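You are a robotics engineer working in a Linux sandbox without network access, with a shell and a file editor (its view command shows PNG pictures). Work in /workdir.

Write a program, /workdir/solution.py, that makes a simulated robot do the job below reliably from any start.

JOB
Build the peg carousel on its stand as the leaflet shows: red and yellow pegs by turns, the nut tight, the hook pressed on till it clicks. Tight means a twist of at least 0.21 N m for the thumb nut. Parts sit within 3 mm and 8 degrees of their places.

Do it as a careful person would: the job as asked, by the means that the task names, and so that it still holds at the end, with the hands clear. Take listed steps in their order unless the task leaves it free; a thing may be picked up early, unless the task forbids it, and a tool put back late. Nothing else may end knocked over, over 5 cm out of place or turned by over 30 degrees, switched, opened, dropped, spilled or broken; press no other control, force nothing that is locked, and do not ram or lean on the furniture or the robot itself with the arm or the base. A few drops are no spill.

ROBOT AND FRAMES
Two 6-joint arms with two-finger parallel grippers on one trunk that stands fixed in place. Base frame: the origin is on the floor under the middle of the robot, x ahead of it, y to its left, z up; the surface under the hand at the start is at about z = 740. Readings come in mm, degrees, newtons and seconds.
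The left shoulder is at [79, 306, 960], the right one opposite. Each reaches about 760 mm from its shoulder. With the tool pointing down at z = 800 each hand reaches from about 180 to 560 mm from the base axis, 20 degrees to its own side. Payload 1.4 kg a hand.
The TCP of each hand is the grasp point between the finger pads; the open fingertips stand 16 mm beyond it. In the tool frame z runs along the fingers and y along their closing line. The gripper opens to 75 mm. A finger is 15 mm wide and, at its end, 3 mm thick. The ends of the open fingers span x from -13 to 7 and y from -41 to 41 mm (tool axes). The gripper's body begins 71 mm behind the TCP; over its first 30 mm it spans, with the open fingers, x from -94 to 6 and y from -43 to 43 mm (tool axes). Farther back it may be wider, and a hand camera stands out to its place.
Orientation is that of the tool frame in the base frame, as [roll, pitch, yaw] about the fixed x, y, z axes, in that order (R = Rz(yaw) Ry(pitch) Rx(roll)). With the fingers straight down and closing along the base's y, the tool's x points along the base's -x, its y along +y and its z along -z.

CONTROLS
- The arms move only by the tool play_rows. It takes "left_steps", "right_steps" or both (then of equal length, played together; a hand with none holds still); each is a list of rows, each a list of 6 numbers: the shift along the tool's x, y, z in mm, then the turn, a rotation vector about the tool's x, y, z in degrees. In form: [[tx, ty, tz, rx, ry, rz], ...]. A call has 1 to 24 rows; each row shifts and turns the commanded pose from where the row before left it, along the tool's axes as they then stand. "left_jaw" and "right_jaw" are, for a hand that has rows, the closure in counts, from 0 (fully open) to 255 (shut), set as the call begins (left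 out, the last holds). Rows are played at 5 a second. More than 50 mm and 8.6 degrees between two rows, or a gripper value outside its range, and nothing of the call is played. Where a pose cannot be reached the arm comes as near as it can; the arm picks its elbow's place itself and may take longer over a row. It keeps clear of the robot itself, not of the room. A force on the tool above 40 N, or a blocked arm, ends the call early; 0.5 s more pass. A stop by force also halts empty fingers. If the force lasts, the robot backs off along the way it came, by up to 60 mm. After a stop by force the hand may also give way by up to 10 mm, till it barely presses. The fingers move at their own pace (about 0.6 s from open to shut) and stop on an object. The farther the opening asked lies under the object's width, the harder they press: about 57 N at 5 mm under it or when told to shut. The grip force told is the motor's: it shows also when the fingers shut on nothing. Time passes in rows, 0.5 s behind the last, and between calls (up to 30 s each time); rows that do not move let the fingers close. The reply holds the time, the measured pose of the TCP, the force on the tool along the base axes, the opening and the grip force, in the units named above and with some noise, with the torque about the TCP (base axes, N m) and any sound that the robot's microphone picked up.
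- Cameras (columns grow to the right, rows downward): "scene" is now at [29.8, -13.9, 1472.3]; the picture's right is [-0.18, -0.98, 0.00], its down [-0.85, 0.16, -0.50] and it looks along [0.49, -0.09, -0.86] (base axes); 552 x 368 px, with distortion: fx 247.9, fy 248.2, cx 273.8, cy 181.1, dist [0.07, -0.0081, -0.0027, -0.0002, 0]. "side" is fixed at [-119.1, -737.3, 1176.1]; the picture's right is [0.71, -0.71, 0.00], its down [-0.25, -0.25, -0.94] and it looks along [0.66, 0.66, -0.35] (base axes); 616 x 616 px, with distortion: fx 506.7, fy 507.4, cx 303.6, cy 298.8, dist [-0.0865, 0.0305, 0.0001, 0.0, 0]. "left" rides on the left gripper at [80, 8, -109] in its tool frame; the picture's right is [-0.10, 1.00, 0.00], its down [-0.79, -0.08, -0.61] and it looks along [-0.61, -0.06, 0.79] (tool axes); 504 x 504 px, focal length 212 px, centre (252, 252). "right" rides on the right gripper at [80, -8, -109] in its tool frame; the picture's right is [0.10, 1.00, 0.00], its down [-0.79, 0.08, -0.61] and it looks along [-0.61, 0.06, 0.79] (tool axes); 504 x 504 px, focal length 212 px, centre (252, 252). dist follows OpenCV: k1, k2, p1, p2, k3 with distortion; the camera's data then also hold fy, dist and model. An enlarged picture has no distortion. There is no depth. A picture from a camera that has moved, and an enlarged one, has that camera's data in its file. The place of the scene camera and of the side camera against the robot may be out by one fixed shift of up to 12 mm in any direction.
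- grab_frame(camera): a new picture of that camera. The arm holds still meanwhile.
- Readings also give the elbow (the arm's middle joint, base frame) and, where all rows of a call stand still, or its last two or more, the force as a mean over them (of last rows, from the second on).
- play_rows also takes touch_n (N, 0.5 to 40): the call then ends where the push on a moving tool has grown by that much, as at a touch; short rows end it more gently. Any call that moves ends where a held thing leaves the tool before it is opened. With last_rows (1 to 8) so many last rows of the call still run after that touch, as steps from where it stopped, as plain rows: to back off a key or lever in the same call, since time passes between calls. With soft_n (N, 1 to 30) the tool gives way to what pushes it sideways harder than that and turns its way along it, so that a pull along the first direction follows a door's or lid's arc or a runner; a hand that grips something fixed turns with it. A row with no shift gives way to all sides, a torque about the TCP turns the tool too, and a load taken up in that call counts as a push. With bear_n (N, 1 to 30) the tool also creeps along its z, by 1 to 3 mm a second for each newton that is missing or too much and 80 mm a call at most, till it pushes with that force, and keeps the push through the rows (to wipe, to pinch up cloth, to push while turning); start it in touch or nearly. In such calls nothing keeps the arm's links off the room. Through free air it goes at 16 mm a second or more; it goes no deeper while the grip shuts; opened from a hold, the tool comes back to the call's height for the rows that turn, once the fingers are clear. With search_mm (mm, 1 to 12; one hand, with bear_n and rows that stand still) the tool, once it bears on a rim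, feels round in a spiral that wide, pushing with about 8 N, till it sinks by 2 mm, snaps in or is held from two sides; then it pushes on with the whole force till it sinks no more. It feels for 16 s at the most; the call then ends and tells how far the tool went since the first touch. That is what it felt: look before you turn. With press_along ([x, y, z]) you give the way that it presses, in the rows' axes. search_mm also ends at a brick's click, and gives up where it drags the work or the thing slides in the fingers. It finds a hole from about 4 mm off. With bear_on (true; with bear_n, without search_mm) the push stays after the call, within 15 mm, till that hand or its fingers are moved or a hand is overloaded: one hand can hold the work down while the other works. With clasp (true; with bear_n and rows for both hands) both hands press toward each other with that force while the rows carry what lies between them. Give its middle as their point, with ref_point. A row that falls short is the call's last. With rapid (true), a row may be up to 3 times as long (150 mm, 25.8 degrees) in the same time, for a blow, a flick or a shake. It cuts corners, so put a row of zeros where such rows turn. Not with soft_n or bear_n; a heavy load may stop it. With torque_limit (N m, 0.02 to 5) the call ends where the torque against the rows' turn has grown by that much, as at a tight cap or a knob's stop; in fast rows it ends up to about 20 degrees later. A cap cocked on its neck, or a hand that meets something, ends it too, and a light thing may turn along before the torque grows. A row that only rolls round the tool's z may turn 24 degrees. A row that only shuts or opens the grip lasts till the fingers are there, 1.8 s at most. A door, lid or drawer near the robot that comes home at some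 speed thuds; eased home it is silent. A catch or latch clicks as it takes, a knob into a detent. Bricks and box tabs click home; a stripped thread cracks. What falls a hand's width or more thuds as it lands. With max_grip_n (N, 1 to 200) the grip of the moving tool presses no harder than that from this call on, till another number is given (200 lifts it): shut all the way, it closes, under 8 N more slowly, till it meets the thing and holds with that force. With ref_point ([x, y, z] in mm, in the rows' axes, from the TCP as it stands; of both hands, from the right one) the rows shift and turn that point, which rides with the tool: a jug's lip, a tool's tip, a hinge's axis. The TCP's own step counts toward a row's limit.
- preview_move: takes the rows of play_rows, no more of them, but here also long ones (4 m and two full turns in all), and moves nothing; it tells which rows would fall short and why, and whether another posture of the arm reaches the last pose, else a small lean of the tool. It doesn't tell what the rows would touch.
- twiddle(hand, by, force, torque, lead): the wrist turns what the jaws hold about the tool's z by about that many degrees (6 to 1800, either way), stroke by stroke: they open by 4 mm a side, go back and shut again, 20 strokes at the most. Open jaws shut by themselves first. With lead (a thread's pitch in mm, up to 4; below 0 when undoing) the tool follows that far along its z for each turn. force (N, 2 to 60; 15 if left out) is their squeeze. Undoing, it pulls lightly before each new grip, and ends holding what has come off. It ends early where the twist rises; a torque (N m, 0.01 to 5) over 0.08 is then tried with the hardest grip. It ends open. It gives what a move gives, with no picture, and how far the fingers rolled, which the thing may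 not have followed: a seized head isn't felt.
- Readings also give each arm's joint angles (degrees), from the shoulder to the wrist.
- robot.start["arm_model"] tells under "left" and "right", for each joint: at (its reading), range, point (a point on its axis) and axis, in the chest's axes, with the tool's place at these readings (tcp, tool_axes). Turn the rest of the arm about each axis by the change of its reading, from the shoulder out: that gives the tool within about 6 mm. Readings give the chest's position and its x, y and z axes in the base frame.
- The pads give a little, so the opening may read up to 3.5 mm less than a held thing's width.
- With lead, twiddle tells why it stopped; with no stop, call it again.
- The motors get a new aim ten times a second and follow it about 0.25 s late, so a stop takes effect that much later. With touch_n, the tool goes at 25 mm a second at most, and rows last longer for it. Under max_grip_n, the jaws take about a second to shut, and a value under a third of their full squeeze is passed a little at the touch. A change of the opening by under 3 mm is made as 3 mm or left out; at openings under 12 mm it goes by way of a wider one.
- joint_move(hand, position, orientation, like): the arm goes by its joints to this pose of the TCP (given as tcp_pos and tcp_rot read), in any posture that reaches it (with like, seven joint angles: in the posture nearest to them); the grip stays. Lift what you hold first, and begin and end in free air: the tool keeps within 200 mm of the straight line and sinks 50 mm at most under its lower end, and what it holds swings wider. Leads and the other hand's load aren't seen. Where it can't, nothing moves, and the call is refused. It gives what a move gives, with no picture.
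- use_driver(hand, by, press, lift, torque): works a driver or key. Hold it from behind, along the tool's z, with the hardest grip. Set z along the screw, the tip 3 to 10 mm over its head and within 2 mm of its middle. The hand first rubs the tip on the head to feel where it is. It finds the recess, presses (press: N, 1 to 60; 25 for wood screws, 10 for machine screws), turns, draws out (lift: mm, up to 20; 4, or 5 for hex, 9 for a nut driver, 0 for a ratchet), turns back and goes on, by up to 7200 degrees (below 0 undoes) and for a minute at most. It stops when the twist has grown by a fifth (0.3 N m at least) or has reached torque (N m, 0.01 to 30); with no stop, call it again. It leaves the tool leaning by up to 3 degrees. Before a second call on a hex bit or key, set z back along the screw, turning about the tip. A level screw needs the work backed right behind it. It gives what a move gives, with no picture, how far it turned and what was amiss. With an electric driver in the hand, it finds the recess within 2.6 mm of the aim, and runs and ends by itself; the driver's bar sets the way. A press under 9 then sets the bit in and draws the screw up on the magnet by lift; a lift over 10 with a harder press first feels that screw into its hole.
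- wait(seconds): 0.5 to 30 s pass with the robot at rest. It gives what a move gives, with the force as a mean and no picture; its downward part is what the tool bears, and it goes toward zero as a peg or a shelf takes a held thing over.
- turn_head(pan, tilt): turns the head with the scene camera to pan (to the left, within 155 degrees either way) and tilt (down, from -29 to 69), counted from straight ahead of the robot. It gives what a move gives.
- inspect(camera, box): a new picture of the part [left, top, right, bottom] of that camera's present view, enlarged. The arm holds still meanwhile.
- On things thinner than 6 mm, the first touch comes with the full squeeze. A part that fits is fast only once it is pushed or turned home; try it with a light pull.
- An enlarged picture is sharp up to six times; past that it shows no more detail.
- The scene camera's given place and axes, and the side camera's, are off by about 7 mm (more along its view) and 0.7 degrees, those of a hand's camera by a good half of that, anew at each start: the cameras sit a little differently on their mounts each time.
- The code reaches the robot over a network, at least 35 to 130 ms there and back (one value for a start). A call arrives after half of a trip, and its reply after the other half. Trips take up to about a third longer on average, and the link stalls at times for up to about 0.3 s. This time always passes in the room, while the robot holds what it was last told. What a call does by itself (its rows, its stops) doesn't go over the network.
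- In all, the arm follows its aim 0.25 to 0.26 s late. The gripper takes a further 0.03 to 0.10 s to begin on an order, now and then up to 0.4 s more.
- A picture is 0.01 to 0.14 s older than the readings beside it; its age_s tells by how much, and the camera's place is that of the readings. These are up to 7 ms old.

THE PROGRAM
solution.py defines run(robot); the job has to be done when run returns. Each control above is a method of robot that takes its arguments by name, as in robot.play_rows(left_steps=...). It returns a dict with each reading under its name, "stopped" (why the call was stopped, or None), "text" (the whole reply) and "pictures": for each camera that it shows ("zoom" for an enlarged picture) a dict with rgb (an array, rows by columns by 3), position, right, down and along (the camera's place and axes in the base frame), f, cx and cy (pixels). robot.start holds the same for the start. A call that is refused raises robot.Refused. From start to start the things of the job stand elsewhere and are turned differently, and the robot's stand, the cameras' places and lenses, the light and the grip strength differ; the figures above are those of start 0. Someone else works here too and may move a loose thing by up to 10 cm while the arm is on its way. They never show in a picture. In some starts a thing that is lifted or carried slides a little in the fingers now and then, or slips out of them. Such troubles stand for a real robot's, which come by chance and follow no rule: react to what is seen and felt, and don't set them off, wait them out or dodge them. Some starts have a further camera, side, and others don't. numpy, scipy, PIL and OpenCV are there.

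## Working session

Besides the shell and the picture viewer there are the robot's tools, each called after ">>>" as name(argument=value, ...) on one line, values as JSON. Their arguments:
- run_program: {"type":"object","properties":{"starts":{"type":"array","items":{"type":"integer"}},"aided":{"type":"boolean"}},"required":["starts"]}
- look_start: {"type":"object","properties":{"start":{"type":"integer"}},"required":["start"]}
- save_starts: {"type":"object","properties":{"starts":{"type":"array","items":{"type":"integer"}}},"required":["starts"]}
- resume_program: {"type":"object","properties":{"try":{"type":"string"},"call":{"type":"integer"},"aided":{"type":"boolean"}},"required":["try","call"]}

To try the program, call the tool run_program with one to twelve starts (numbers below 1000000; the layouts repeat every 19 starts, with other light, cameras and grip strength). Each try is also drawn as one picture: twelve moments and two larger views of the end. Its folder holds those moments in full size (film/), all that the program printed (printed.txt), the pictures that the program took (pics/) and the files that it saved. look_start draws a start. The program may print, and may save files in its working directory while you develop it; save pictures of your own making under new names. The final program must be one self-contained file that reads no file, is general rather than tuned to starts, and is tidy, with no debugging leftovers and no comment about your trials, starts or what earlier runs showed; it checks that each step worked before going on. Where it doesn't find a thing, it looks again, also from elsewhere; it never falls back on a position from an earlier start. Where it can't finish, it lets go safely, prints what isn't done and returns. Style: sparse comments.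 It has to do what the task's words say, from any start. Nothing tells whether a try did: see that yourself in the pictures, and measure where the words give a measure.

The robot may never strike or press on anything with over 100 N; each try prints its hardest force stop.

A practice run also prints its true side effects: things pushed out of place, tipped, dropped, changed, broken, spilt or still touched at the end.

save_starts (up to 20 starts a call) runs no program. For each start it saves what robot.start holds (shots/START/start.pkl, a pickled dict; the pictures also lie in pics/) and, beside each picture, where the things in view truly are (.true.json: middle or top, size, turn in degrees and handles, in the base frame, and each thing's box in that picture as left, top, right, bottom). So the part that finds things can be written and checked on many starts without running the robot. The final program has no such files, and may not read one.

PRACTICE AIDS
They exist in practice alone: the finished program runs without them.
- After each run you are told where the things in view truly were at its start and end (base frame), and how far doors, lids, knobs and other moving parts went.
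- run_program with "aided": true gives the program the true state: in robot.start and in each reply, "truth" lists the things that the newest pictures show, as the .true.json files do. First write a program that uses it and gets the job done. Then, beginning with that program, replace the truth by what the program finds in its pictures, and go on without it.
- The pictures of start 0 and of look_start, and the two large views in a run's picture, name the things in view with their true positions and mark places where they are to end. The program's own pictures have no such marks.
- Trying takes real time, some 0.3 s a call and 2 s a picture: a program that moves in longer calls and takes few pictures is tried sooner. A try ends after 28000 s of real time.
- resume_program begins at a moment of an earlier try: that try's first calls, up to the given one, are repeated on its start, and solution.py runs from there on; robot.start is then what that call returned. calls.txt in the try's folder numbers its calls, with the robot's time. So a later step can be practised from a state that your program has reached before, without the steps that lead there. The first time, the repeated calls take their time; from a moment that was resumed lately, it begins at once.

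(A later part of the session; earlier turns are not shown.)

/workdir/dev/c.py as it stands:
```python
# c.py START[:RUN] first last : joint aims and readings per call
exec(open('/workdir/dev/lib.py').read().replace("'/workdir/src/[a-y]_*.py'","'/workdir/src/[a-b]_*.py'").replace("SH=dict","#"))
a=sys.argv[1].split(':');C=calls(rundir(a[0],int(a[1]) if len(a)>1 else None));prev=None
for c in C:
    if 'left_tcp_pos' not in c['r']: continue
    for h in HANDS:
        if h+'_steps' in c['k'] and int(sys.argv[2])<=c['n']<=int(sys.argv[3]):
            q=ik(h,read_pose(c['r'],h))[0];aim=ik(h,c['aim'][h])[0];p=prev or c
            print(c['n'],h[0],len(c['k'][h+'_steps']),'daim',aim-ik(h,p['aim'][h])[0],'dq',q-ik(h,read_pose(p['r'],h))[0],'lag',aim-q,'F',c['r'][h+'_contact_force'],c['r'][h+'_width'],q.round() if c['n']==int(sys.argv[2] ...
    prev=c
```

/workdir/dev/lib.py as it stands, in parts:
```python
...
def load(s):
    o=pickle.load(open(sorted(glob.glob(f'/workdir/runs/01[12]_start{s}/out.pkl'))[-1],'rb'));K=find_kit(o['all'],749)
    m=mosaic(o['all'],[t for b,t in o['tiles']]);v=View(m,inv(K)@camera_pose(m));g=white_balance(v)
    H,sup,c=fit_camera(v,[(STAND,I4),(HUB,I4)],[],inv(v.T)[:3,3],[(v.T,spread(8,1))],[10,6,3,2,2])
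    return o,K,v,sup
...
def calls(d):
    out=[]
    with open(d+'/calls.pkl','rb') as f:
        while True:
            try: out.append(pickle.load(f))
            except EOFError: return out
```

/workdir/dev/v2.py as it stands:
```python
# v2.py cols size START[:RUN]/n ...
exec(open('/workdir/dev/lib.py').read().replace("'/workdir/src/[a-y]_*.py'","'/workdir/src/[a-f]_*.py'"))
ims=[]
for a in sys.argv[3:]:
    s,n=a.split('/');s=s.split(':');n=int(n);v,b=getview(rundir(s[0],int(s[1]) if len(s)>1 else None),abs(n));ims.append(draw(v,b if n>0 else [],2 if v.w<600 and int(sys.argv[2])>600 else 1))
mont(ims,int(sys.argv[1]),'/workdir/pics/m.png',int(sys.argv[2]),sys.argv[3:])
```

```bash
cd /workdir; export OMP_NUM_THREADS=1; cat > dev/yaws.py <<'E'
import pickle,sys,glob,numpy as np
for s in sys.argv[1:]:
    a=s.split(':');d=sorted(glob.glob(f'/workdir/runs/{"%03d"%int(a[1]) if len(a)>1 else "*"}_start{a[0]}'))[-1]
    L=[l.split() for l in open(d+'/out.txt')]
    marks={}
    for l in L:
        if len(l)>3 and l[2]=='sits' and l[3]!='None': marks[int(l[0])]=l[3].strip("(',")+l[4].strip(')')
        if len(l)>3 and l[2]=='stroke': marks[int(l[0])+3]='stroke'
        if len(l)>3 and l[2]=='regrip': marks[int(l[0])-1]='rg'+l[4]
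    st={};hub=None;hy=0;prev=None;print(d)
    with open(d+'/calls.pkl','rb') as f:
        while True:
            try:c=pickle.load(f)
            except EOFError: break
            for x in c['r'].get('truth') or []:
                if x['name']=='carousel hub': hub=np.array(x['centre'][:2]);hy=x['yaw']+90
                if x['name']=='carousel arm' and abs(x['centre'][2]-811)<1.5 and hub is not None and abs(np.hypot(*(x['centre'][:2]-hub))-78.5)<3:
                    k=int((x['yaw']%360)//60);st[k]=x['yaw']%360-30-60*k
            if c['n'] in marks:
                cur=(hy,[st.get(k) for k in range(6)])
                if cur!=prev or not marks[c['n']].startswith('rg'): print(' ',c['n'],'%-10s'%marks[c['n']],'hub %+d'%hy,' '.join('  .' if v is None else '%+3d'%v for v in cur[1]))
                prev=cur
E
python3 dev/yaws.py 0 4 12 8
```

```text
/workdir/runs/029_start0
  229 arm30      hub +0  +0   .   .   .   .   .
  272 arm330     hub +0  +0   .   .   .   .  -1
  393 arm270     hub +0  +1   .   .   .  +0  +1
  470 arm90      hub +0  +0  +0   .   .  +0  +1
  540 arm150     hub +0  +0  +0  +0   .  +0  +1
  678 arm210     hub +0  +0  +0  +0  +0  +1  +1
  739 cover0     hub +0  +0  +0  +0  +0  +1  +0
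  788 nut0       hub +0  +0  +0  +0  +0  +0  +0
  791 stroke     hub +0  +0  +0  +0  +0  +0  +0
  806 rg8.75     hub -1  +1  +1  +0  +0  +0  +0
  824 rg7.61     hub -1  +1  +1  +1  -1  +0  +0
  836 rg7.15     hub -1  +0  +1  +0  +0  +0  +0
  858 rg6.59     hub -1  +0  +1  +1  +0  +0  -1
  876 rg5.99     hub -1  +0  +1  +0  +0  +0  -1
  888 rg5.71     hub -1  +0  +1  +0  -1  +0  -1
  905 rg4.87     hub -2  +0  +1  +1  -1  +0  -1
  914 rg4.40     hub -1  +0  +1  +1  -1  +0  -1
  924 rg4.09     hub -2  +0  +1  +1  -1  +0  -1
  931 rg3.17     hub -2  +0  +1  +0  -1  +0  -1
  947 rg2.55     hub -2  +0  +1  +0  +0  +0  -1
  953 rg2.43     hub -2  +0  +0  +0  +0  +0  -1
  968 rg0.87     hub -2  +0  +1  +0  +0  +0  -1
  989 rg0.24     hub -2  +0  +0  +1  +0  +0  -1
  1047 hook0      hub -2  +0  +0  +0  -1  -1  -2
  1098 yellow210  hub -2  +0  +0  +0  -1  -1  -2
  1138 red150     hub -1  +0  +0  +0  -1  -1  -2
  1175 yellow90   hub -1  +0  +0  +0  -1  -1  -2
  1210 red270     hub -1  +0  +0  +0  -1  -1  -2
  1278 yellow330  hub -2  +0  +0  +0  -1  -1  -3
  1385 red30      hub -1  +0  +0  +0  -1  -1  -3
/workdir/runs/029_start4
  130 arm330     hub +0   .   .   .   .   .  +0
  284 arm30      hub +0  +1   .   .   .   .  -1
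  344 arm90      hub +0  +0  +0   .   .   .  -1
  391 arm270     hub -1  +0  +0   .   .  -1  +0
  450 arm210     hub -1  +0  -1   .  -1  -1  +0
  508 arm150     hub +0  +0  -1  +0  -1  -2  +0
  577 cover0     hub +0  +0  -1  +0  -1  -1  +0
  620 nut0       hub +0  +0  -1  +0  -1  -2  +0
  623 stroke     hub +0  +0  -1  +0  -1  -2  +0
  655 rg8.70     hub -1  +0  +0  +0  -1  -2  +0
  709 rg5.28     hub -2  +1  +0  +0  -1  -2  +0
  721 rg3.74     hub -2  +0  +0  +0  -1  -2  +0
  878 hook0      hub -1  +0  +0  +0  -1  -3  -1
  925 yellow210  hub -1  +0  +0  +0  -1  -2  +0
  962 red270     hub -1  +0  +0  +0  -1  -2  +0
  1004 yellow90   hub -1  +0  +0  +0  -1  -2  +0
  1044 red150     hub -1  +0  +0  +1  -1  -2  +0
  1169 red30      hub -1  +0  +0  +1  -1  -2  +0
  1250 yellow330  hub -1  +0  +0  +1  -1  -2  +0
/workdir/runs/029_start12
  91 arm330     hub +0   .   .   .   .   .  +1
  149 arm30      hub +0  +0   .   .   .   .  +1
  184 arm90      hub +0  +0  +0   .   .   .  +1
  260 arm270     hub +0  +1  +0   .   .  +0  +1
  294 arm150     hub +0  +0  -1  +0   .  +0  +1
  399 arm210     hub +0  +0  -1  +0  +0  +0  +1
  508 cover0     hub +0  +0  -1  +0  +0  +0  +1
  571 nut0       hub -1  +0  -1  +0  +0  +0  +1
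  574 stroke     hub -1  +0  -1  +0  +0  +0  +1
  601 rg8.24     hub -1  +0  -1  +0  +0  -1  +1
  607 rg8.06     hub -2  +0  -1  -1  +0  -1  +0
  618 rg7.21     hub -2  +0  -1  -1  +0  +0  +1
  625 rg7.08     hub -2  +0  -1  +0  +0  +0  +1
  642 rg6.48     hub -2  +0  -1  +0  +0  +0  +0
  655 rg5.40     hub -2  +0  -1  +0  +0  -1  +0
  671 rg4.85     hub -2  +0  -1  +0  -1  -2  -2
  721 rg1.36     hub -2  +0  -1  -1  -1  -2  -2
  872 hook0      hub -2  +0  -1  -1  -1  -2  -2
  919 yellow210  hub -2  +0  -1  -1  -1  -2  -2
  963 yellow90   hub -2  +0  -1  -1  -1  -2  -2
  1002 red270     hub -2  +0  -1  -1  -1  -2  -2
  1036 red150     hub -1  +0  -1  +0  -1  -1  -2
  1117 yellow330  hub -2  +0  -1  +0  -1  -1  -2
  1188 red30      hub -2  +0  -1  +0  -1  -2  -2
/workdir/runs/029_start8
  109 arm330     hub +0   .   .   .   .   .  +0
  174 arm30      hub +0  +0   .   .   .   .  +0
  282 arm90      hub -1  -1  -1   .   .   .  -1
  347 arm270     hub +0  -1  -1   .   .  +0  +0
  417 arm210     hub +0  -1  +2   .  +0  +0  +0
  531 arm150     hub +0  -2  +2  +1  +0  +0  -1
  582 cover0     hub +0  -1  +1  +0  +1  +1  +1
  631 nut0       hub +0  -1  +1  +0  +1  +1  +0
  634 stroke     hub +0  -1  +1  +0  +1  +1  +0
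  662 rg7.01     hub -2  -1  +1  +1  +1  +1  +1
  671 rg6.48     hub -2  -1  +0  +1  +1  +1  +1
  682 rg5.22     hub -2  -1  +0  +0  +1  +0  +0
  695 rg3.97     hub -2  -1  +0  +0  +0  +0  +0
  842 hook0      hub -1  -2  -1  -1  -1  +0  -2
  887 red150     hub -1  -2  -1  -1  -1  +0  -2
  946 red30      hub -1  -1  -1  -1  -1  +0  -2
  988 red270     hub -1  -1  -1  -1  -1  +1  -2
  1022 yellow210  hub -1  -1  -1  -1  +0  +1  -2
  1061 yellow90   hub -1  -1  -1  -1  +0  +1  -2
  1144 yellow330  hub -1  -1  -1  -1  +0  +1  -2
```

```bash
cd /workdir; export OMP_NUM_THREADS=1; awk '($1>=372 && $1<=425)' runs/029_start9/out.txt | cut -c1-230; python3 dev/c.py 9 392 404
```

```text
376 654s anchor 0.81 [-0.92  0.02 -0.01  0.   -0.    0.26] ('0.81 0.9', array([-0.68, -0.13, -0.2 ])) ('0.81 0.9', array([-0.36,  0.29, -0.32])) 
376 654s held arm ['0.80'] [-0.64 -0.46 -0.35 -0.08 -0.57  0.03] 0.82 1.0 0.77 1.0  [v120] [v121]
376 654s enter ('arm', 210) left 0.5 q2 72 [0.87 0.49] [-0.02 -0.15 -0.59] [-1.85 -0.11 -1.09] [-0.17 -0.02 -0.12 -0.05  0.46  0.05] [-3.7 -2.8  0.6] 
377 655s down [ 1.03 -0.11  0.55 -0.08 -0.12  0.02] [ 3.   1.1 -0.3] 
381 658s anchor 0.83 [ 0.18  0.02  0.01 -0.   -0.01 -0.06] ('0.89 1.0', array([-0.33, -0.32,  0.04])) ('0.77 1.0', array([0.95, 0.53, 1.23])) 
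381 658s sits ('arm', 210) 0.83 [-0.32  0.17  0.01  2.09  1.25 -0.06]  [v122] [v123]
381 658s STATE 381 real 1180 
381 658s plan arm [110. 133.   7.]  left take 5.2 cpu 0.2 
381 658s travel right 32 -39.9 [-95. -10. 105.  80.   0.   0.] 
384 669s travel left 16 -4.7 [ -8.  56.  72.  18.  20. -98.] 
386 673s look left sup 0.78 0.78 n 656 tries 0 doubt 4 [-0.76  1.83  0.52  0.01 -0.17  0.21]  [v124]
387 673s examine arm mean 0.84 sup 0.92 0 [-1.12  0.56  0.17  0.23 -0.25  0.86]  [v125]
390 678s at 0.5 [-0.59 -0.03  0.27  0.13 -0.15 -0.07] [-7.9  0.3  1.9] 
391 678s refit arm [  0.81   0.02 166.  ] [ 0.22 -1.24 -0.47  0.14  0.09 -0.15]  [v126]
393 681s grip width 14.5 of 16.2 [0.96 1.23 1.03 0.08 0.01 0.48] 
395 683s held arm ['0.36', '0.24', '0.42', '0.39'] [-0.42  6.61  1.6  27.08  0.    7.11] 0.36 1.0  [v127]
395 683s plan arm held  left take 3.5 cpu 0.0 
395 683s TROUBLE no way on with a arm 
395 683s STATE 395 real 1222 
395 683s plan arm held aside left take 3.5 cpu 0.0 
395 683s travel left 3 -1.5 [ -10.   64.   59.   22.   18. -100.] 
397 686s look left sup 0.73 0.73 n 537 tries 0 doubt 4 [-0.94  1.74 -1.35 -0.02 -0.04 -0.03]  [v128]
398 686s held arm ['0.41', '0.27', '0.42', '0.47'] [-0.42  6.61  1.6  27.08 -0.    7.11] 0.41 1.0  [v129]
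399 693s !! play_rows stopped in row 15 (left hand): the force on the tool passed its limit at 40 N (the readings are from after the stop); the commanded pose is now the measured one [] 
399 693s relax 
401 694s TROUBLE the left hand stopped short: stopped in row 15 (left hand): the force on the tool passed its limit at 40 N (the readings are from after the stop); the commanded pose is now the measured one 
401 694s STATE 401 real 1257 
402 696s plan arm held aside left stop 2.1 cpu 0.4 
402 696s travel left 13 -12.0 [-16.  42.  93.  43.  20. -87.] 
404 700s look left sup 0.79 0.79 n 565 tries 0 doubt 4 [ 2.08  1.    0.17  0.1  -0.16  0.28]  [v130]
405 700s held arm ['0.70'] [-0.26 -0.16  0.82  0.09 -1.68  0.31] 0.70 1.0  [v131]
408 706s travel left 27 -44.0 [ 95. -10. 105.  80.   0.   0.] 
417 713s hub [ 0.28 -0.29  0.    0.   -0.    0.23] [  0.94   0.51 134.  ] 
417 713s shows ('arm', 30) 1.3 px [  0.92   0.15 158.  ] 
417 713s shows ('arm', 330) 1.0 px [  0.9    0.15 158.  ] 
417 713s shows ('arm', 90) 1.4 px [  0.94   0.14 177.  ] 
417 713s shows ('arm', 210) 0.7 px [  0.92   0.15 188.  ] 
417 713s shows ('arm', 270) 1.4 px [  0.94   0.14 174.  ] 
417 713s survey [('cover', [118.0, -295.0, 7.0], 0), ('hook', [-129.0, -126.0, 8.0], 0), ('red', [-11.0, -282.0, 32.0], 0), ('red', [-15.0, -344.0, 31.0], 0), ('red', [-127.0, -209.0, 42.0], 0), ('yellow', [-155.0, -372.0, 32.0], 
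417 713s STATE 417 real 1298 
417 713s plan arm [-117.  129.    7.]  left fit 0.5 cpu 2.0 
418 726s travel left 40 -37.9 [-16.  37.  92.  49.  29.  92.] 
421 735s look left sup 0.75 0.75 n 745 tries 0 doubt 4 [ 1.08  0.47  0.72 -0.01 -0.21  0.07]  [v133]
422 735s examine arm mean 0.54 sup 0.83 0 [ 0.21  0.5  -0.52 -1.2  -2.05  0.49]  [v134]
392 l 1 daim [0. 0. 0. 0. 0. 0.] dq [ 0.01  0.39 -1.05  1.06 -0.06 -0.24] lag [-0.22  0.78  0.02 -0.19 -0.42 -0.27] F [-3.0, 1.5, 0.5] 15.1 [ -10.   67.   60.   18.   18. -100.]
393 l 1 daim [0. 0. 0. 0. 0. 0.] dq [-0.05 -0.    0.11 -0.34 -0.2  -0.13] lag [-0.17  0.79 -0.09  0.15 -0.22 -0.14] F [-2.5, 1.4, 2.9] 14.5 
394 l 7 daim [  1.09   2.02 -10.53   8.66   1.04   0.9 ] dq [ 0.65  1.79 -9.77  8.32  0.21  0.51] lag [ 0.26  1.02 -0.86  0.48  0.61  0.24] F [-5.8, 1.3, 0.1] 14.5 
396 l 4 daim [-1.1  -7.16 10.59 -5.39 -1.39 -0.96] dq [-0.5  -4.74  9.18 -3.91 -0.42 -0.4 ] lag [-0.33 -1.4   0.55 -0.99 -0.36 -0.31] F [7.1, -1.4, -2.0] 14.5 
399 l 15 daim [  1.71  24.79 -37.74  52.93   4.78   4.14] dq [  2.43  17.2  -32.56  32.92   9.59   1.54] lag [-1.05  6.18 -4.62 19.01 -5.17  2.29] F [-7.5, -0.4, -0.3] 11.3 
402 l 7 daim [ 2.87 -8.99  6.96  3.62  1.2   2.95] dq [ 2.4  -8.34  8.05  2.47  0.42  2.6 ] lag [ 0.28 -1.08 -0.48  0.49  0.66  0.45] F [9.5, -1.4, -1.4] 11.3 
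403 l 14 daim [-11.19 -29.7   60.06 -16.69  -8.87   9.39] dq [-10.71 -31.4   59.01 -15.43  -7.85   9.49] lag [-0.2   0.61  0.57 -0.77 -0.36  0.35] F [-0.7, 0.5, 0.0] 11.3 
```

```bash
cd /workdir; export OMP_NUM_THREADS=1; cat > dev/ctx.sh <<'E'
#!/bin/bash
# ctx.sh RUN START CALL before after [filter]
awk -v a=$(($3-$4)) -v b=$(($3+$5)) '($1>=a && $1<=b)' /workdir/runs/$1_start$2/out.txt | grep -vE "${6:-STATE|shows|travel|hub \[}" | cut -c1-${W:-200}
E
chmod +x dev/ctx.sh; for x in "0 399" "4 1061" "9 114" "9 502" "12 191" "8 423" "10 883"; do set -- $x; echo "== $x"; W=150 dev/ctx.sh 029 $1 $2 7 22 "STATE|shows|travel|hub \[|survey|look|refit|at " | grep -E "plan|examine|TROUBLE"; done
```

```text
== 0 399
393 630s plan arm [  2. 266.  16.]  left take 5.0 cpu 1.2 
393 630s plan arm [ 84. 145.   7.]  left take 5.0 cpu 0.8 
393 630s plan arm [143. 294.  10.]  left take 5.7 cpu 0.7 
399 647s examine arm mean 0.13 sup 0.22 21 [15.61 24.96  2.96  6.42 -1.43  0.06]  [v124]
399 647s TROUBLE a arm is not where it was 
410 656s plan arm [ 84. 145.   7.]  left take 5.0 cpu 0.7 
410 656s plan arm [ 21. 328.  14.]  left take 4.7 cpu 0.5 
410 656s plan arm [137. 296.  10.]  left take 5.3 cpu 0.9 
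414 674s examine arm mean 0.90 sup 0.83 0 [0.79 0.45 0.09 1.84 0.23 1.08]  [v127]
== 4 1061
1054 1613s examine red mean 0.17 sup 0.71 16 [ 126.43   -4.81  -20.63  132.77   -7.11 -116.5 ]  [v304]
1054 1613s replan 128.7 96.9 inf [ 0.  0. 30.] 
1054 1613s plan red [  96. -276.   14.]  right pass 3.8 cpu 0.8 
1054 1613s plan yellow [-125. -272.   37.]  right pass 5.2 cpu 1.8 
1061 1636s examine red mean -1.00 sup 0.00 0 [-0.44 -0.02  0.34 -0.    0.01 -0.02]  [v306]
1061 1636s TROUBLE a red is not where it was 
1076 1644s plan yellow [-124. -270.   37.]  right pass 5.2 cpu 1.8 
1076 1644s plan red [ -54. -270.   37.]  right stop 5.2 cpu 0.9 
1080 1658s examine red mean 0.95 sup 0.94 0 [-0.72  0.55 -0.01  0.32  1.16 -0.19]  [v309]
== 9 114
107 185s plan arm [-136.  266.   15.]  left fit 2.3 cpu 1.5 
114 208s examine arm mean 0.68 sup 0.33 22 [  -1.87  -43.75   -7.41 -130.61   -3.67  122.41]  [v033]
114 208s TROUBLE a arm is not where it was 
123 219s plan arm [-136.  266.   15.]  left stop 3.5 cpu 3.2 
127 246s examine arm mean 0.87 sup 0.94 0 [-2.66  0.24 -1.15 -0.6  -2.4   0.03]  [v036]
== 9 502
496 834s plan nut [  90. -200.    5.]  right fit 3.7 cpu 0.2 
502 848s examine nut mean -1.00 sup 0.00 0 [-1.48  0.02  1.29 -0.   -0.02 -0.  ]  [v161]
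502 848s TROUBLE a nut is not where it was 
511 856s plan nut [  73. -112.    5.]  right fit 3.7 cpu 0.2 
515 869s examine nut mean 0.64 sup 0.78 0 [ 1.02  0.17 -0.19 -0.83 -0.62  0.16]  [v164]
524 880s plan nut held  right fit 1.2 cpu 0.1 
== 12 191
184 344s plan arm [-135.  266.   14.]  left stop 2.7 cpu 1.9 
191 365s examine arm mean 0.53 sup 0.47 17 [-19.8   31.72   3.88   4.68   2.33   1.57]  [v062]
191 365s TROUBLE a arm is not where it was 
202 376s plan arm [-155.  314.   14.]  left stop 2.5 cpu 1.7 
205 393s examine arm mean 0.96 sup 0.90 0 [-3.07  0.2  -0.62  1.08  2.43  0.22]  [v065]
212 400s plan arm held  left stop 2.5 cpu 0.3 
== 8 423
417 701s plan arm [129. 131.   6.]  left take 5.2 cpu 0.2 
423 716s examine arm mean 0.90 sup 0.07 23 [ 117.85 -517.67    1.35 -125.85   -9.36  123.29]  [v127]
423 716s TROUBLE a arm is not where it was 
434 727s plan arm [129. 131.   6.]  left take 5.3 cpu 0.2 
438 744s examine arm mean 0.87 sup 0.80 0 [-0.15  2.4   0.24 -0.52  0.42 -0.57]  [v130]
== 10 883
877 1447s plan red [ -82. -283.   32.]  left fit 4.0 cpu 0.4 
883 1463s examine red mean -0.15 sup 0.25 0 [ 1.21 -1.8  -0.06  0.01  0.07 -0.06]  [v270]
883 1463s TROUBLE a red is not where it was 
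895 1477s plan red [ -82. -283.   32.]  left fit 5.2 cpu 0.6 
900 1492s examine red mean -0.13 sup 0.88 0 [ 1.13 -0.7   0.02  0.07 -0.03 -0.14]  [v273]
900 1492s replan 1.4 0.2 inf [ 0.  0. 60.] 
900 1492s plan red [ -81. -284.   32.]  right pass 6.7 cpu 1.1 
```

```bash
cd /workdir; export OMP_NUM_THREADS=1; W=170 dev/ctx.sh 029 4 1054 4 0;  W=170 dev/ctx.sh 029 9 114 4 0; W=170 dev/ctx.sh 029 8 423 4 0;  W=170 dev/ctx.sh 029 10 883 4 0; python3 dev/v2.py 4 330 4/303 4/304 9/32 9/33 8/126 8/127 10/269 10/270
```

```text
1050 1608s look left sup 0.79 0.79 n 701 tries 1 doubt 4 [-0.64  1.43 -3.45  0.69 -0.66 -0.23]  [v301]
1051 1608s examine red mean -0.04 sup 0.82 0 [23.19 -1.02 -2.51  0.57  0.17 -1.8 ]  [v302]
1051 1608s replan 23.4 1.9 1.7872237691626351 [ 0.  0. 35.] 
1051 1608s plan red [ -31. -271.   35.]  left fit 4.2 cpu 0.7 
1051 1608s plan yellow [-125. -272.   37.]  right pass 5.2 cpu 1.8 
1053 1613s look left sup 0.81 0.81 n 641 tries 0 doubt 3 [-0.17  0.46 -0.9   0.16 -0.19 -0.05]  [v303]
1054 1613s examine red mean 0.17 sup 0.71 16 [ 126.43   -4.81  -20.63  132.77   -7.11 -116.5 ]  [v304]
1054 1613s replan 128.7 96.9 inf [ 0.  0. 30.] 
1054 1613s plan red [  96. -276.   14.]  right pass 3.8 cpu 0.8 
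1054 1613s plan yellow [-125. -272.   37.]  right pass 5.2 cpu 1.8 
113 208s look left sup 0.74 0.74 n 410 tries 1 doubt 6 [ 2.9  -0.4  -0.67 -0.24 -1.04  0.33]  [v032]
114 208s examine arm mean 0.68 sup 0.33 22 [  -1.87  -43.75   -7.41 -130.61   -3.67  122.41]  [v033]
114 208s TROUBLE a arm is not where it was 
422 716s look left sup 0.71 0.71 n 528 tries 0 doubt 4 [-0.29 -0.74  0.22 -0.06 -0.08  0.27]  [v126]
423 716s examine arm mean 0.90 sup 0.07 23 [ 117.85 -517.67    1.35 -125.85   -9.36  123.29]  [v127]
423 716s TROUBLE a arm is not where it was 
882 1463s look left sup 0.82 0.82 n 433 tries 1 doubt 4 [-0.21  2.26 -4.87  0.52 -0.16 -0.02]  [v269]
883 1463s examine red mean -0.15 sup 0.25 0 [ 1.21 -1.8  -0.06  0.01  0.07 -0.06]  [v270]
883 1463s TROUBLE a red is not where it was 
```

View /workdir/pics/m.png

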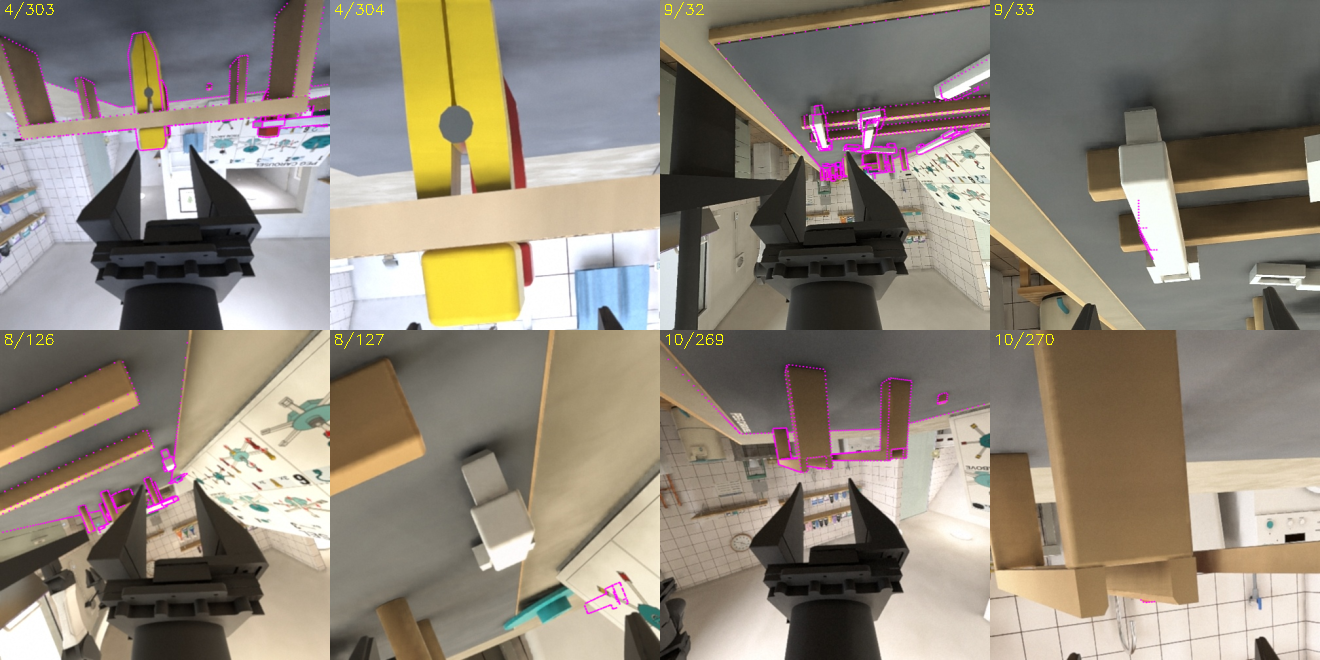

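```bash
cd /workdir; cat src/f_find.py
```

```text
# ---------------------------------------------------------------- finding things in pictures

ORIGIN, STILL = np.zeros(3), np.eye(4)
WORK_X, WORK_Y = (-215.0, 300.0), (-530.0, 530.0)
COLOURS = {'arm': WHITE, 'red': RED, 'yellow': YELLOW, 'cover': TEAL, 'nut': BLACK, 'hook': TEAL}
COUNTS = {'cover': 1, 'hook': 1, 'red': 3, 'yellow': 3, 'nut': 1, 'arm': 6}


def resting(kind, R):
    """The pose in which a part turned by R has its middle over the origin and touches z = 0."""
    shape = SHAPES[kind]
    return pose(R, [*-(R @ shape.centre)[:2], -(shape.corners @ R[2]).min()])


def rest_poses(kind):
    """The ways in which a part lies on a flat top, each with the turn after which it looks the same."""
    upright, upturned = np.eye(3), rot(EX, 180)
    peg = [(upright, 180), (rot(EY, 96), 360), (rot(EX, 97), 360), (upturned, 180)]
    arm = [(rot(EY, slope) @ rot(EX, roll), 360) for roll, slope in ((0, 5.3), (90, -2.9), (-90, -2.9), (180, 0))]
    ways = {'arm': arm,
            'red': peg, 'yellow': peg, 'cover': [(upright, 1), (upturned, 1)], 'nut': [(upright, 1), (rot(EX, 90), 180)],
            'hook': [(upright, 360), (rot(EY, 96), 360), (rot(EY, -96), 360)]}[kind]
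    return [(resting(kind, R), period) for R, period in ways]


RESTS = {kind: rest_poses(kind) for kind in SHAPES}


def white_balance(view):
    mat = view.mat_colours()
    if len(mat) > 12:
        grey = np.median(mat, 0)
        view.balance(grey.mean() / grey)
    return view.gains


def blobs(mask, least):
    count, labels, stats, _ = cv2.connectedComponentsWithStats(mask.astype(np.uint8))
    return [(labels == n, stats[n]) for n in np.argsort(-stats[:, 4]) if n and stats[n, 4] >= least]


def disc(radius):
    return cv2.getStructuringElement(cv2.MORPH_ELLIPSE, (2 * int(radius) + 1,) * 2)


def find_kit(picture, top):
    """The kit's pose in the base frame from a wide picture, or None. top is the likely height of the mat."""
    camera = camera_pose(picture)
    view = View(picture, camera)
    grey = view.image[(view.image.min(2) > 60) & (view.image.max(2) < 240)].mean(0)
    view.balance((grey.mean() / grey) ** 0.6)
    places = []
    teal = cv2.morphologyEx(cv2.morphologyEx(view.share(TEAL), cv2.MORPH_CLOSE, disc(2)), cv2.MORPH_OPEN, disc(view.f / 55))
    for mask, _ in blobs(teal > 0.4, 60):
        P = view.on_plane(np.argwhere(mask)[:, ::-1], top + HUB_TOP - 4)
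        if np.hypot(*P.mean(0)[:2]) < 1000:
            places.append((np.abs(P.std(0)[:2] - 23).sum(), P.mean(0)))
    for yaw in sorted(range(-176, 180, 8), key=abs):
        for _, place in sorted(places, key=lambda p: p[0])[:4]:
            view = View(picture, inv(pose(rot(EZ, yaw), [*place[:2], top])) @ camera)
            white_balance(view)
            centre = inv(view.T)[:3, 3]
            _, support, count = fit_camera(view, [(STAND, STILL), (HUB, STILL)], [], centre,
                                           [(view.T, spread(8, [0.7, 0.7, 6]))], [8, 5, 3, 2])
            if support > 0.5 and count > 150:
                kit = camera @ inv(view.T)
                return pose(rot(EZ, np.degrees(np.arctan2(kit[1, 0], kit[0, 0]))), kit[:3, 3])


def mosaic(wide, tiles, f=1000.0):
    """Enlarged pictures joined into one, with the exposure of the wide picture."""
    spans = [(np.array([[0, 0], t['rgb'].shape[1::-1]]) - [t['cx'], t['cy']]) / t['f'] * f for t in tiles]
    low = np.min(spans, (0, 1))
    size = tuple(int(v) for v in np.max(spans, (0, 1)) - low)

    def laid(picture, image):
        s = f / picture['f']
        shift = (0.5 - np.array([picture['cx'], picture['cy']])) * s - low - 0.5
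        return cv2.warpAffine(image, np.c_[np.eye(2) * s, shift], size).astype(np.float32)

    rough = laid(wide, wide['rgb'])
    total, weight = rough * 1e-4, np.full(rough.shape[:2], 1e-4, np.float32)
    for tile in tiles:
        rows, columns = (np.minimum(np.arange(n), np.arange(n)[::-1]) for n in tile['rgb'].shape[:2])
        share = laid(tile, ramp(np.minimum.outer(rows, columns), 1, 26).astype(np.float32))
        image = laid(tile, tile['rgb'])
        a, b = rough[::3, ::3][share[::3, ::3] > 0.5], image[::3, ::3][share[::3, ::3] > 0.5]
        plain = (b.max(1) < 235) & (a.min(1) > 30)
        total += image * np.median(a[plain] / np.maximum(b[plain], 1), 0) * share[..., None]
        weight += share
    return dict(wide, rgb=total / weight[..., None], f=f, cx=-low[0], cy=-low[1])


def outline_on_table(view, mask):
    return view.on_plane(cv2.convexHull(cv2.findNonZero(mask.astype(np.uint8)))[:, 0], TABLE_Z)


def area_mask(view, x, y, z):
    return silhouette(view, Shape([Solid(block(x, y, z), PLAIN)], step=100), STILL) > 0


def find_clutter(view):
    """The leaflet and other large things on the table as rough solids."""
    px = view.f / np.linalg.norm(view.T[:3, 3])
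    table = area_mask(view, (WORK_X[0] + 15, 450), (-590, 590), (TABLE_Z, TABLE_Z + 1))
    table &= ~area_mask(view, MAT_X, MAT_Y, (TABLE_Z, 0))
    plain = np.median(view.image[table], 0)
    tint = np.linalg.norm(unit(view.image) - unit(plain), axis=2)
    card = cv2.morphologyEx(((view.share(WHITE) > 0.5) & table).astype(np.uint8), cv2.MORPH_CLOSE, disc(3 * px))
    for contour in cv2.findContours(card, cv2.RETR_EXTERNAL, cv2.CHAIN_APPROX_SIMPLE)[0]:
        cv2.drawContours(card, [contour], -1, 1, -1)
    solids, covered = [], np.zeros_like(card)
    for mask, _ in blobs(cv2.morphologyEx(card, cv2.MORPH_OPEN, np.ones((int(28 * px),) * 2, np.uint8)), 5000 * px * px):
        P = outline_on_table(view, mask)
        sides = np.roll(P, -1, 0) - P
        n = np.argmax(np.linalg.norm(sides, axis=1) * ((P + sides / 2)[:, 0] < P[:, 0].mean()))
        along = unit(sides[n])
        back = np.cross(along, EZ) * np.sign(along[1])
        reach = (P[np.abs((P - P[n]) @ back) < 25] - P[n]) @ along
        solids.append(Solid([P[n] + along * a + back * b + EZ * z for a in (reach.min() - 4, reach.max() + 4)
                             for b, z in ((-5, 0), (150, 0), (150, 270), (55, 270))], PLAIN))
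        cv2.fillConvexPoly(covered, cv2.convexHull(cv2.findNonZero(mask.astype(np.uint8))), 1)
    other = ((tint > 0.13) & (view.share(TEAL) < 0.1) & table & (covered == 0)).astype(np.uint8)
    other = cv2.morphologyEx(cv2.morphologyEx(other, cv2.MORPH_CLOSE, disc(3 * px)), cv2.MORPH_OPEN, disc(16 * px))
    for mask, _ in blobs(other, 3000 * px * px):
        P = outline_on_table(view, mask)
        solids.append(Solid(np.r_[P, P.mean(0) + 0.85 * (P - P.mean(0)) + 110 * EZ], PLAIN))
    return solids


def out_of_bounds(view, clutter):
    """The pixels that show neither the work area nor what lies in it."""
    uv = np.mgrid[:view.w:3, :view.h:3].T
    P = np.array([view.on_plane(uv.reshape(-1, 2), z) for z in (TABLE_Z, 40)])
    away = ((P[..., :2] < [WORK_X[0], WORK_Y[0]]) | (P[..., :2] > [WORK_X[1], WORK_Y[1]])).any(2).all(0)
    away |= view.blocked(apply(inv(view.T), P[0])) | np.any([s.hides(P[0], view.T[:3, 3], 2.0) for s in clutter], 0)
    return cv2.resize(away.reshape(uv.shape[:2]).astype(np.uint8), (view.w, view.h)) > 0


class Part:
    """A part: its pose (None while it is held), other poses that it may have, and its place on the carousel."""

    def __init__(self, kind, T):
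        self.kind, self.shape, self.T, self.lay = kind, SHAPES[kind], T, T
        self.place, self.fast, self.moves, self.passed = None, False, 0, False
        self.rivals, self.spots = [], np.zeros((0, 4, 4))

    @property
    def body(self):
        return self.shape, self.T

    @property
    def centre(self):
        return apply(self.T, self.shape.centre)


def evidence(view, colour, ignored):
    """Per pixel: 1 for this colour, -1 for background, near 0 for what may hide a part."""
    share = view.share(colour)
    hiding = np.max([view.share(c) for c in (WOOD, TEAL, RED, YELLOW, WHITE) if c != colour], 0)
    return np.where(ignored, -0.15, share - (1 - share) * (1 - 0.85 * hiding)).astype(np.float32)


def window(view, centre, radius):
    """Corner and size of the part of the view that shows a ball, and the pixels to a millimetre there."""
    C = apply(inv(view.T), centre)
    px = view.f / max(C[2], 30)
    half = radius * px * np.linalg.norm(C) / max(C[2], 30)
    low = np.clip(view.project(C) - half, 0, [view.w - 2, view.h - 2]).astype(int)
    high = np.clip(view.project(C) + half, low + 2, [view.w, view.h]).astype(int)
    return low, high - low, px


def covered(view, weight, shape, T):
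    """The evidence under a part's outline in square millimetres, and its mean."""
    low, size, px = window(view, apply(T, shape.centre), shape.radius + 2)
    mask = silhouette(view, shape, T, low, tuple(size[::-1])) > 0
    values = weight[low[1]:low[1] + size[1], low[0]:low[0] + size[0]][mask]
    return values.sum() / px ** 2, values.mean() if len(values) else -1.0


def guesses(view, kind, weight, pixel, level=0.0, slopes=(-11, 0, 9)):
    """Poses that rest at a level near a pixel and whose outlines cover the most evidence, the best first."""
    shape, spot, found = SHAPES[kind], view.on_plane(pixel, level + 10), []
    low, size, px = window(view, spot, 2 * shape.radius + 15)
    scale = min(1.0, 0.6 / px)
    patch = cv2.resize(weight[low[1]:low[1] + size[1], low[0]:low[0] + size[0]], None, fx=scale, fy=scale,
                       interpolation=cv2.INTER_AREA)
    rests = RESTS[kind]
    if kind == 'arm':
        rests = [(resting(kind, rot(EY, slope) @ T[:3, :3]), period) for T, period in rests for slope in slopes]
    for way, (rest, period) in enumerate(rests):
        height = apply(rest, shape.centre)[2] + level
        middle = view.on_plane(pixel, height)
        for yaw in range(0, period, 5 if kind == 'arm' else 10):
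            T = pose(rot(EZ, yaw), [*middle[:2], level]) @ rest
            mask = silhouette(view, shape, T, low, patch.shape, scale)
            x, y, w, h = cv2.boundingRect(mask)
            if w:
                _, best, _, at = cv2.minMaxLoc(cv2.matchTemplate(patch, mask[y:y + h, x:x + w].astype(np.float32), cv2.TM_CCORR))
                moved = view.on_plane(view.pixel(middle) + (np.array(at) - [x, y]) / scale, height)
                found.append((best, way, yaw, shifted(T, moved - middle)))
    found.sort(key=lambda f: -f[0])
    kept = []
    for f in found:
        if f[0] > 0.6 * found[0][0] and all(f[1] != g[1] or abs(wrap(f[2] - g[2])) > 20 for g in kept):
            kept.append(f)
    return [f[3] for f in kept[:10]]


def floor_height(P):
    on_mat = (P[..., 0] > MAT_X[0]) & (P[..., 0] < MAT_X[1]) & (np.abs(P[..., 1]) < MAT_Y[1])
    return np.where(on_mat, 0.0, TABLE_Z)


def to_rest(shape, T, ray, supports):
    """Slide a part along the line of sight until it lies on something. Returns the pose and whether it does."""
    steps = np.arange(-24, 25, 0.5)
    P = apply(T, shape.P[::3]) + steps[:, None, None] * ray
    room = (P[..., 2] - floor_height(P)).min(1)
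    for other, X in supports:
        if np.linalg.norm(apply(X, other.centre) - apply(T, shape.centre)) < other.radius + shape.radius + 24:
            Q = apply(inv(X), P)
            for s in other.solids:
                near = ((Q > s.low - 1) & (Q < s.high + 1)).all(-1)
                depth = np.full(near.shape, 9.0)
                depth[near] = s.depth(Q[near]) + 7 * other.halo
                room = np.minimum(room, depth.min(1))
    n = np.flatnonzero(room >= min(room.max() - 0.2, -0.4))[-1]
    return shifted(T, steps[n] * ray), n < len(steps) - 1


def nearest_twin(kind, T, like):
    """Of the poses that look the same as T, the one nearest to another."""
    twins = {'arm': [0], 'hook': [0], 'red': [0, 180], 'yellow': [0, 180]}.get(kind, np.arange(360))
    twins = T @ pose(rot(EZ, np.array(twins, float)))
    return twins[np.einsum('nij,ij->n', twins[:, :3, :3], like[:3, :3]).argmax()]


def judged(view, kind, weight, start, others, likely=1.0, settle=True):
    """Fit a lying part from a starting pose. Returns its worth, the mean evidence, the edge support and the pose."""
    shape = SHAPES[kind]
    reaches = np.clip(np.array([5, 3, 2]) * window(view, apply(start, shape.centre), 1)[2], 2.5, 24)
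    T = fit_body([view], shape, start, [(start, spread([8, 8, 1], [3, 3, 10]))], reaches[:2], others)[0]
    if settle:
        T, borne = to_rest(shape, T, unit(apply(T, shape.centre) - view.T[:3, 3]), others)
        likely *= (0.8 if T[2, 2] < -0.5 else 1.0) * (1.0 if borne else 0.5)
    T, _, support = fit_body([view], shape, T, [(T, spread([8, 8, 2.5], 6))], reaches[1:], others)
    area, mean = covered(view, weight, shape, T)
    return max(area, 0) * (0.5 + support[:2].sum()) * likely, mean, support[0], T


def find_parts(view, kind, count, known, ignored, hints=()):
    """Up to count more parts of a kind, besides the known bodies, outside the ignored pixels."""
    shape, colour, found = SHAPES[kind], COLOURS[kind], []
    px = view.f / np.linalg.norm(view.T[:3, 3])
    ignored = ignored.copy()

    def explain(other, T):
        ignored[cv2.dilate(silhouette(view, other, T), disc(1.5 * px + 0.5)) > 0] = True

    for other, T in known:
        if (other.colour == colour).any():
            explain(other, T)
    tried = np.zeros_like(ignored)
    for _ in range(count + 6):
        weight = evidence(view, colour, ignored)
        solid = cv2.morphologyEx(((weight > 0.7) & ~tried).astype(np.uint8), cv2.MORPH_OPEN, disc(1.5 * px))
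        spots = blobs(solid, 25 * px * px)
        if not spots or len(found) >= count:
            break
        mask, others = spots[0][0], list(known) + [p.body for p in found]
        pixel = np.argwhere(mask).mean(0)[::-1]
        starts = guesses(view, kind, weight, pixel)
        if np.hypot(*view.on_plane(pixel, HUB_TOP + 15)[:2]) < 150:
            starts += guesses(view, kind, weight, pixel, HUB_TOP + 6)[:5]
        fits = [judged(view, kind, weight, T, others) for T in starts]
        fits += [judged(view, kind, weight, T, others, 1.05, False) for T in hints
                 if np.linalg.norm(view.pixel(apply(T, shape.centre)) - pixel) < shape.radius * px]
        if kind == 'arm' and max((f[2] for f in fits), default=0) < 0.7:
            fits += [judged(view, kind, weight, T, others, 0.9) for T in guesses(view, kind, weight, pixel, 0, (-45, -28, 24, 42))]
        fits.sort(key=lambda f: -f[0])
        if fits and fits[0][1] > 0.25 and fits[0][2] > (0.65 if kind == 'nut' else 0.5):
            part = Part(kind, fits[0][3])
            part.seen = fits[0][1:3]  #DBG
            for worth, _, _, T in fits:
                if worth > 0.78 * fits[0][0] and all(np.dot(gap(nearest_twin(kind, T, X), X), [1, 0.4]) > 7 for X in [part.T] + part.rivals):
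                    part.rivals.append(T)
            found.append(part)
            explain(*part.body)
        else:
            tried |= mask
    return found
```

```bash
cd /workdir; export OMP_NUM_THREADS=1; F="STATE|shows|travel|hub \[|survey|watch"; for x in "3 322 16 0" "7 330 11 0" "7 357 9 0" "8 58 11 0" "12 318 24 0" "9 70 12 0" "17 436 14 0" "9 860 12 14"; do set -- $x; echo "== $x"; W=160 dev/ctx.sh 029 $1 $2 $3 $4 "$F"; done
```

```text
== 3 322 16 0
308 474s at 0.5 [-0.03  0.51  0.23 -0.15 -0.01  0.01] [-8.9 -0.9  2.1] 
309 474s refit arm [  0.84   0.14 233.  ] [-0.14  0.83  0.78 -0.05 -0.16  0.16]  [v098]
311 478s grip width 14.7 of 16.2 [ 0.63 -1.12  1.14 -0.2   0.12 -0.05] 
313 479s held arm ['0.52', '0.34', '0.52', '0.50'] [ -0.07  -5.87   0.68 -25.92   1.24  11.08] 0.52 1.0  [v099]
313 479s plan arm held  left fit 0.5 cpu 0.0 
315 487s held arm ['0.51', '0.52', '0.52'] [ 0.42  0.07 -0.3  -0.26  0.13 -0.02] 0.51 1.0  [v100]
317 490s look left sup 0.87 0.87 n 907 tries 0 doubt 4 [-0.01  0.79 -0.94  0.28  0.04  0.  ]  [v101]
320 500s look right sup 0.69 0.69 n 804 tries 0 doubt 4 [-0.53 -0.27  1.14 -0.23  0.11 -0.17]  [v102]
322 500s anchor 0.70 [ 0.06  0.07  0.    0.    0.   -0.07] ('0.60 1.0', array([ 0.04, -0.01,  0.14])) ('0.80 1.0', array([0.12, 0.17, 0.36])) 
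322 500s held arm ['0.38', '0.39', '0.41'] [ 0.28 -0.09 -0.38 -0.1  -0.16  0.06] 0.25 1.0 0.50 1.0  [v103] [v104]
322 500s TROUBLE a arm is not seen in the fingers 
322 500s plan arm held aside left stop 1.9 cpu 0.4 
== 7 330 11 0
319 513s examine arm mean 0.58 sup 0.48 0 [-2.84 -2.    2.4  -0.36  0.59  0.55]  [v107]
325 522s at 0.9 [-0.47  0.01 -0.71  0.02  0.18  0.09] [ 0.1  0.8 -1.3] 
326 522s refit arm [  0.5    0.11 226.  ] [-0.29  1.11 -0.01  0.06  0.08  0.11]  [v108]
328 525s grip width 6.8 of 16.2 [ 0.46 -3.36  1.21 -0.8  -0.29 -0.19] 
330 529s TROUBLE the fingers missed a part 
== 7 357 9 0
353 560s at 0.9 [ 0.96 -0.46  0.39 -0.01 -0.23 -0.12] [ 7.   0.1 -2.6] 
354 560s refit arm [  0.47   0.01 237.  ] [-0.03  0.82 -0.12  0.08  0.27 -0.23]  [v112]
355 561s grip width 0.0 of 12.0 [ 2.4   1.36  2.45  0.66 -0.76  0.15] 
357 565s TROUBLE the fingers missed a part 
== 8 58 11 0
54 98s at 2.1 [ 2.08 -0.35  0.06 -0.02 -0.52  0.15] [ 2.1 -0.1 -0.3] 
55 98s refit red [  0.57   0.07 132.  ] [-0.1  -0.14 -0.44 -0.01 -0.09  0.05]  [v012]
56 100s grip width 0.0 of 21.0 [ 4.19 -0.66  2.17 -0.09 -0.78  0.11] 
58 103s TROUBLE the fingers missed a part 
== 12 318 24 0
294 526s anchor 0.79 [-0.05  0.2   0.   -0.   -0.    0.12] ('0.86 1.0', array([-0.61,  0.4 , -0.02])) ('0.72 1.0', array([0.16, 0.15, 0.97])) 
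294 526s sits ('arm', 150) 0.82 [-0.65  0.11 -0.11 -2.02  0.95 -0.  ]  [v094] [v095]
294 526s plan arm [159. 284.   4.]  left take 5.3 cpu 0.2 
299 542s look left sup 0.99 0.99 n 147 tries 0 doubt 4 [ 0.76 -0.57  0.26 -0.02 -0.02 -0.12]  [v096]
300 542s examine arm mean 0.90 sup 0.74 0 [ 1.4   1.09 -1.63  0.11 -0.52  0.47]  [v097]
303 548s at 0.8 [-0.76  0.37  0.25  0.17  0.05 -0.14] [-7.6  0.5  2.2] 
304 548s refit arm [  0.76   0.1  208.  ] [ 0.06 -0.25 -0.57  0.17  0.01  0.07]  [v098]
306 552s grip width 15.1 of 16.2 [-0.78 -0.4   3.41 -0.11  0.06 -0.51] 
308 554s held arm ['0.29', '0.31', '0.42', '0.35'] [  1.96 -10.67   4.82 -48.18  -0.    19.56] 0.42 1.0  [v099]
308 554s plan arm held  left pass 2.6 cpu 0.5 
311 563s look left sup 0.69 0.69 n 806 tries 0 doubt 4 [ 0.86  0.37 -0.35  0.2  -0.06  0.14]  [v100]
312 563s held arm ['0.37', '0.51', '0.41'] [-15.58   2.77 -11.81   2.55  15.17   2.18] 0.51 1.0  [v101]
316 576s look right sup 0.77 0.77 n 574 tries 0 doubt 5 [ 0.26  0.16 -2.9   0.04  0.17  0.33]  [v102]
317 576s offer 0.23 [0. 0. 0. 0. 0. 0.]  [v103]
318 578s TROUBLE a hand does not see what the other offers 
318 578s plan arm held aside left stop 4.6 cpu 0.5 
== 9 70 12 0
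63 113s held red ['0.83'] [-0.17  0.01 -0.63 -0.01  0.09 -0.04] 0.96 1.0 0.71 1.0  [v019] [v020]
63 113s enter None left 0.3 q2 82 [0.98 0.2 ] [-0.23 -0.16  0.38] [-1.73 -0.13 45.02] [-1.68 -0.1  45.66  0.01  0.38 -0.1 ] [-0.6  0.4  2.2] 
66 118s held red ['0.79'] [-0.04 -0.05  0.67 -0.17 -0.33  0.12] 0.78 1.0 0.80 1.0  [v021] [v022]
66 118s down [-2.55 -0.42  3.24 -0.04  0.47 -0.14] [-0.3 -0.6  6. ] 
70 121s sits None 0.86 [-2.15 -0.42  4.43 -0.08  0.1   0.03]  [v023] [v024]
70 121s TROUBLE a red does not sit 
== 17 436 14 0
426 685s relax 
434 691s at 2.9 [ 2.39 -0.66  2.36 -0.29 -0.8   0.19] [ 6.4 -3.5 -1.4] 
435 691s refit cover [  0.38   0.32 204.  ] [ 0.07 -0.48  0.1   1.63  1.15 -0.01]  [v142]
436 694s TROUBLE the fingers do not get round a cover 
== 9 860 12 14
850 1350s look right sup 0.74 0.74 n 297 tries 0 doubt 4 [ 0.86  1.23 -0.31  0.28 -0.01  0.15]  [v249]
851 1350s examine yellow mean 0.82 sup 0.96 0 [ 0.7  -1.39  0.05  0.1   0.82  0.24]  [v250]
857 1357s at 0.4 [-0.39  0.34 -0.23  0.   -0.01  0.04] [-2.5 -0.2  2.1] 
858 1357s refit yellow [  0.96   0.   179.  ] [-0.25 -0.95 -0.26  0.37  0.35 -0.  ]  [v251]
859 1358s grip width 16.2 of 17.0 [-0.45  1.51 -0.13 -0.37 -0.33  0.04] 
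860 1360s !! play_rows stopped in row 6 (right hand): the held thing left the tool; the commanded pose is now the measured one [] 
860 1360s relax 
862 1362s TROUBLE the right hand stopped short: stopped in row 6 (right hand): the held thing left the tool; the commanded pose is now the measured one 
870 1366s plan red [ -11. -283.   31.]  right fit 1.0 cpu 0.4 
874 1378s look right sup 0.78 0.78 n 484 tries 0 doubt 4 [ 0.05  1.37 -0.14  0.37  0.01 -0.08]  [v253]
```

```bash
cd /workdir; export OMP_NUM_THREADS=1; python3 dev/v2.py 4 330 7/107 7/108 7/111 7/112 8/11 8/12 9/19 9/23 9/24 17/141 17/142 3/99; W=160 dev/ctx.sh 029 7 357 18 0 | head -8;  W=160 dev/ctx.sh 029 17 436 30 0 | head -8; W=160 dev/ctx.sh 029 8 58 20 0 | head -8
```

```text
341 535s survey [('cover', [128.0, -278.0, 7.0], 0), ('hook', [74.0, -141.0, 8.0], 0), ('red', [17.0, -296.0, 32.0], 0), ('red', [-55.0, -320.0, 37.0], 0), ('re
341 535s plan arm [ 21. 280.   9.]  left fit 3.1 cpu 0.2 
345 550s look left sup 0.89 0.89 n 376 tries 0 doubt 4 [-0.08 -1.58 -0.65 -0.15 -0.13  0.03]  [v110]
346 550s examine arm mean 0.89 sup 0.54 0 [-0.95  1.33  1.02 -0.68 -2.02 -1.32]  [v111]
353 560s at 0.9 [ 0.96 -0.46  0.39 -0.01 -0.23 -0.12] [ 7.   0.1 -2.6] 
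354 560s refit arm [  0.47   0.01 237.  ] [-0.03  0.82 -0.12  0.08  0.27 -0.23]  [v112]
355 561s grip width 0.0 of 12.0 [ 2.4   1.36  2.45  0.66 -0.76  0.15] 
357 565s TROUBLE the fingers missed a part 
412 656s survey [('cover', [263.0, -250.0, -1.0], 0), ('hook', [18.0, -106.0, 8.0], 0), ('red', [-0.0, -299.0, 32.0], 0), ('red', [-80.0, -224.0, 12.0], 0), ('r
412 656s plan cover [ 263. -250.   -1.]  left fit 1.7 cpu 0.4 
416 676s look left sup 0.00 0.00 n 27 tries 0 doubt 4 [0. 0. 0. 0. 0. 0.]  [v140]
417 676s examine cover mean 0.79 sup 0.91 0 [ 4.64  0.35  4.06 -0.76 -0.7   0.48]  [v141]
426 685s relax 
434 691s at 2.9 [ 2.39 -0.66  2.36 -0.29 -0.8   0.19] [ 6.4 -3.5 -1.4] 
435 691s refit cover [  0.38   0.32 204.  ] [ 0.07 -0.48  0.1   1.63  1.15 -0.01]  [v142]
436 694s TROUBLE the fingers do not get round a cover 
38 82s look right sup 0.84 0.84 n 430 tries 0 doubt 6 [ 1.02 -0.66  0.58 -0.11 -0.28 -0.08]  [v010]
39 82s examine red mean 0.79 sup 0.51 0 [-0.42 -0.91 -0.15 -2.48  4.81 -3.75]  [v011]
54 98s at 2.1 [ 2.08 -0.35  0.06 -0.02 -0.52  0.15] [ 2.1 -0.1 -0.3] 
55 98s refit red [  0.57   0.07 132.  ] [-0.1  -0.14 -0.44 -0.01 -0.09  0.05]  [v012]
56 100s grip width 0.0 of 21.0 [ 4.19 -0.66  2.17 -0.09 -0.78  0.11] 
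58 103s TROUBLE the fingers missed a part 
```

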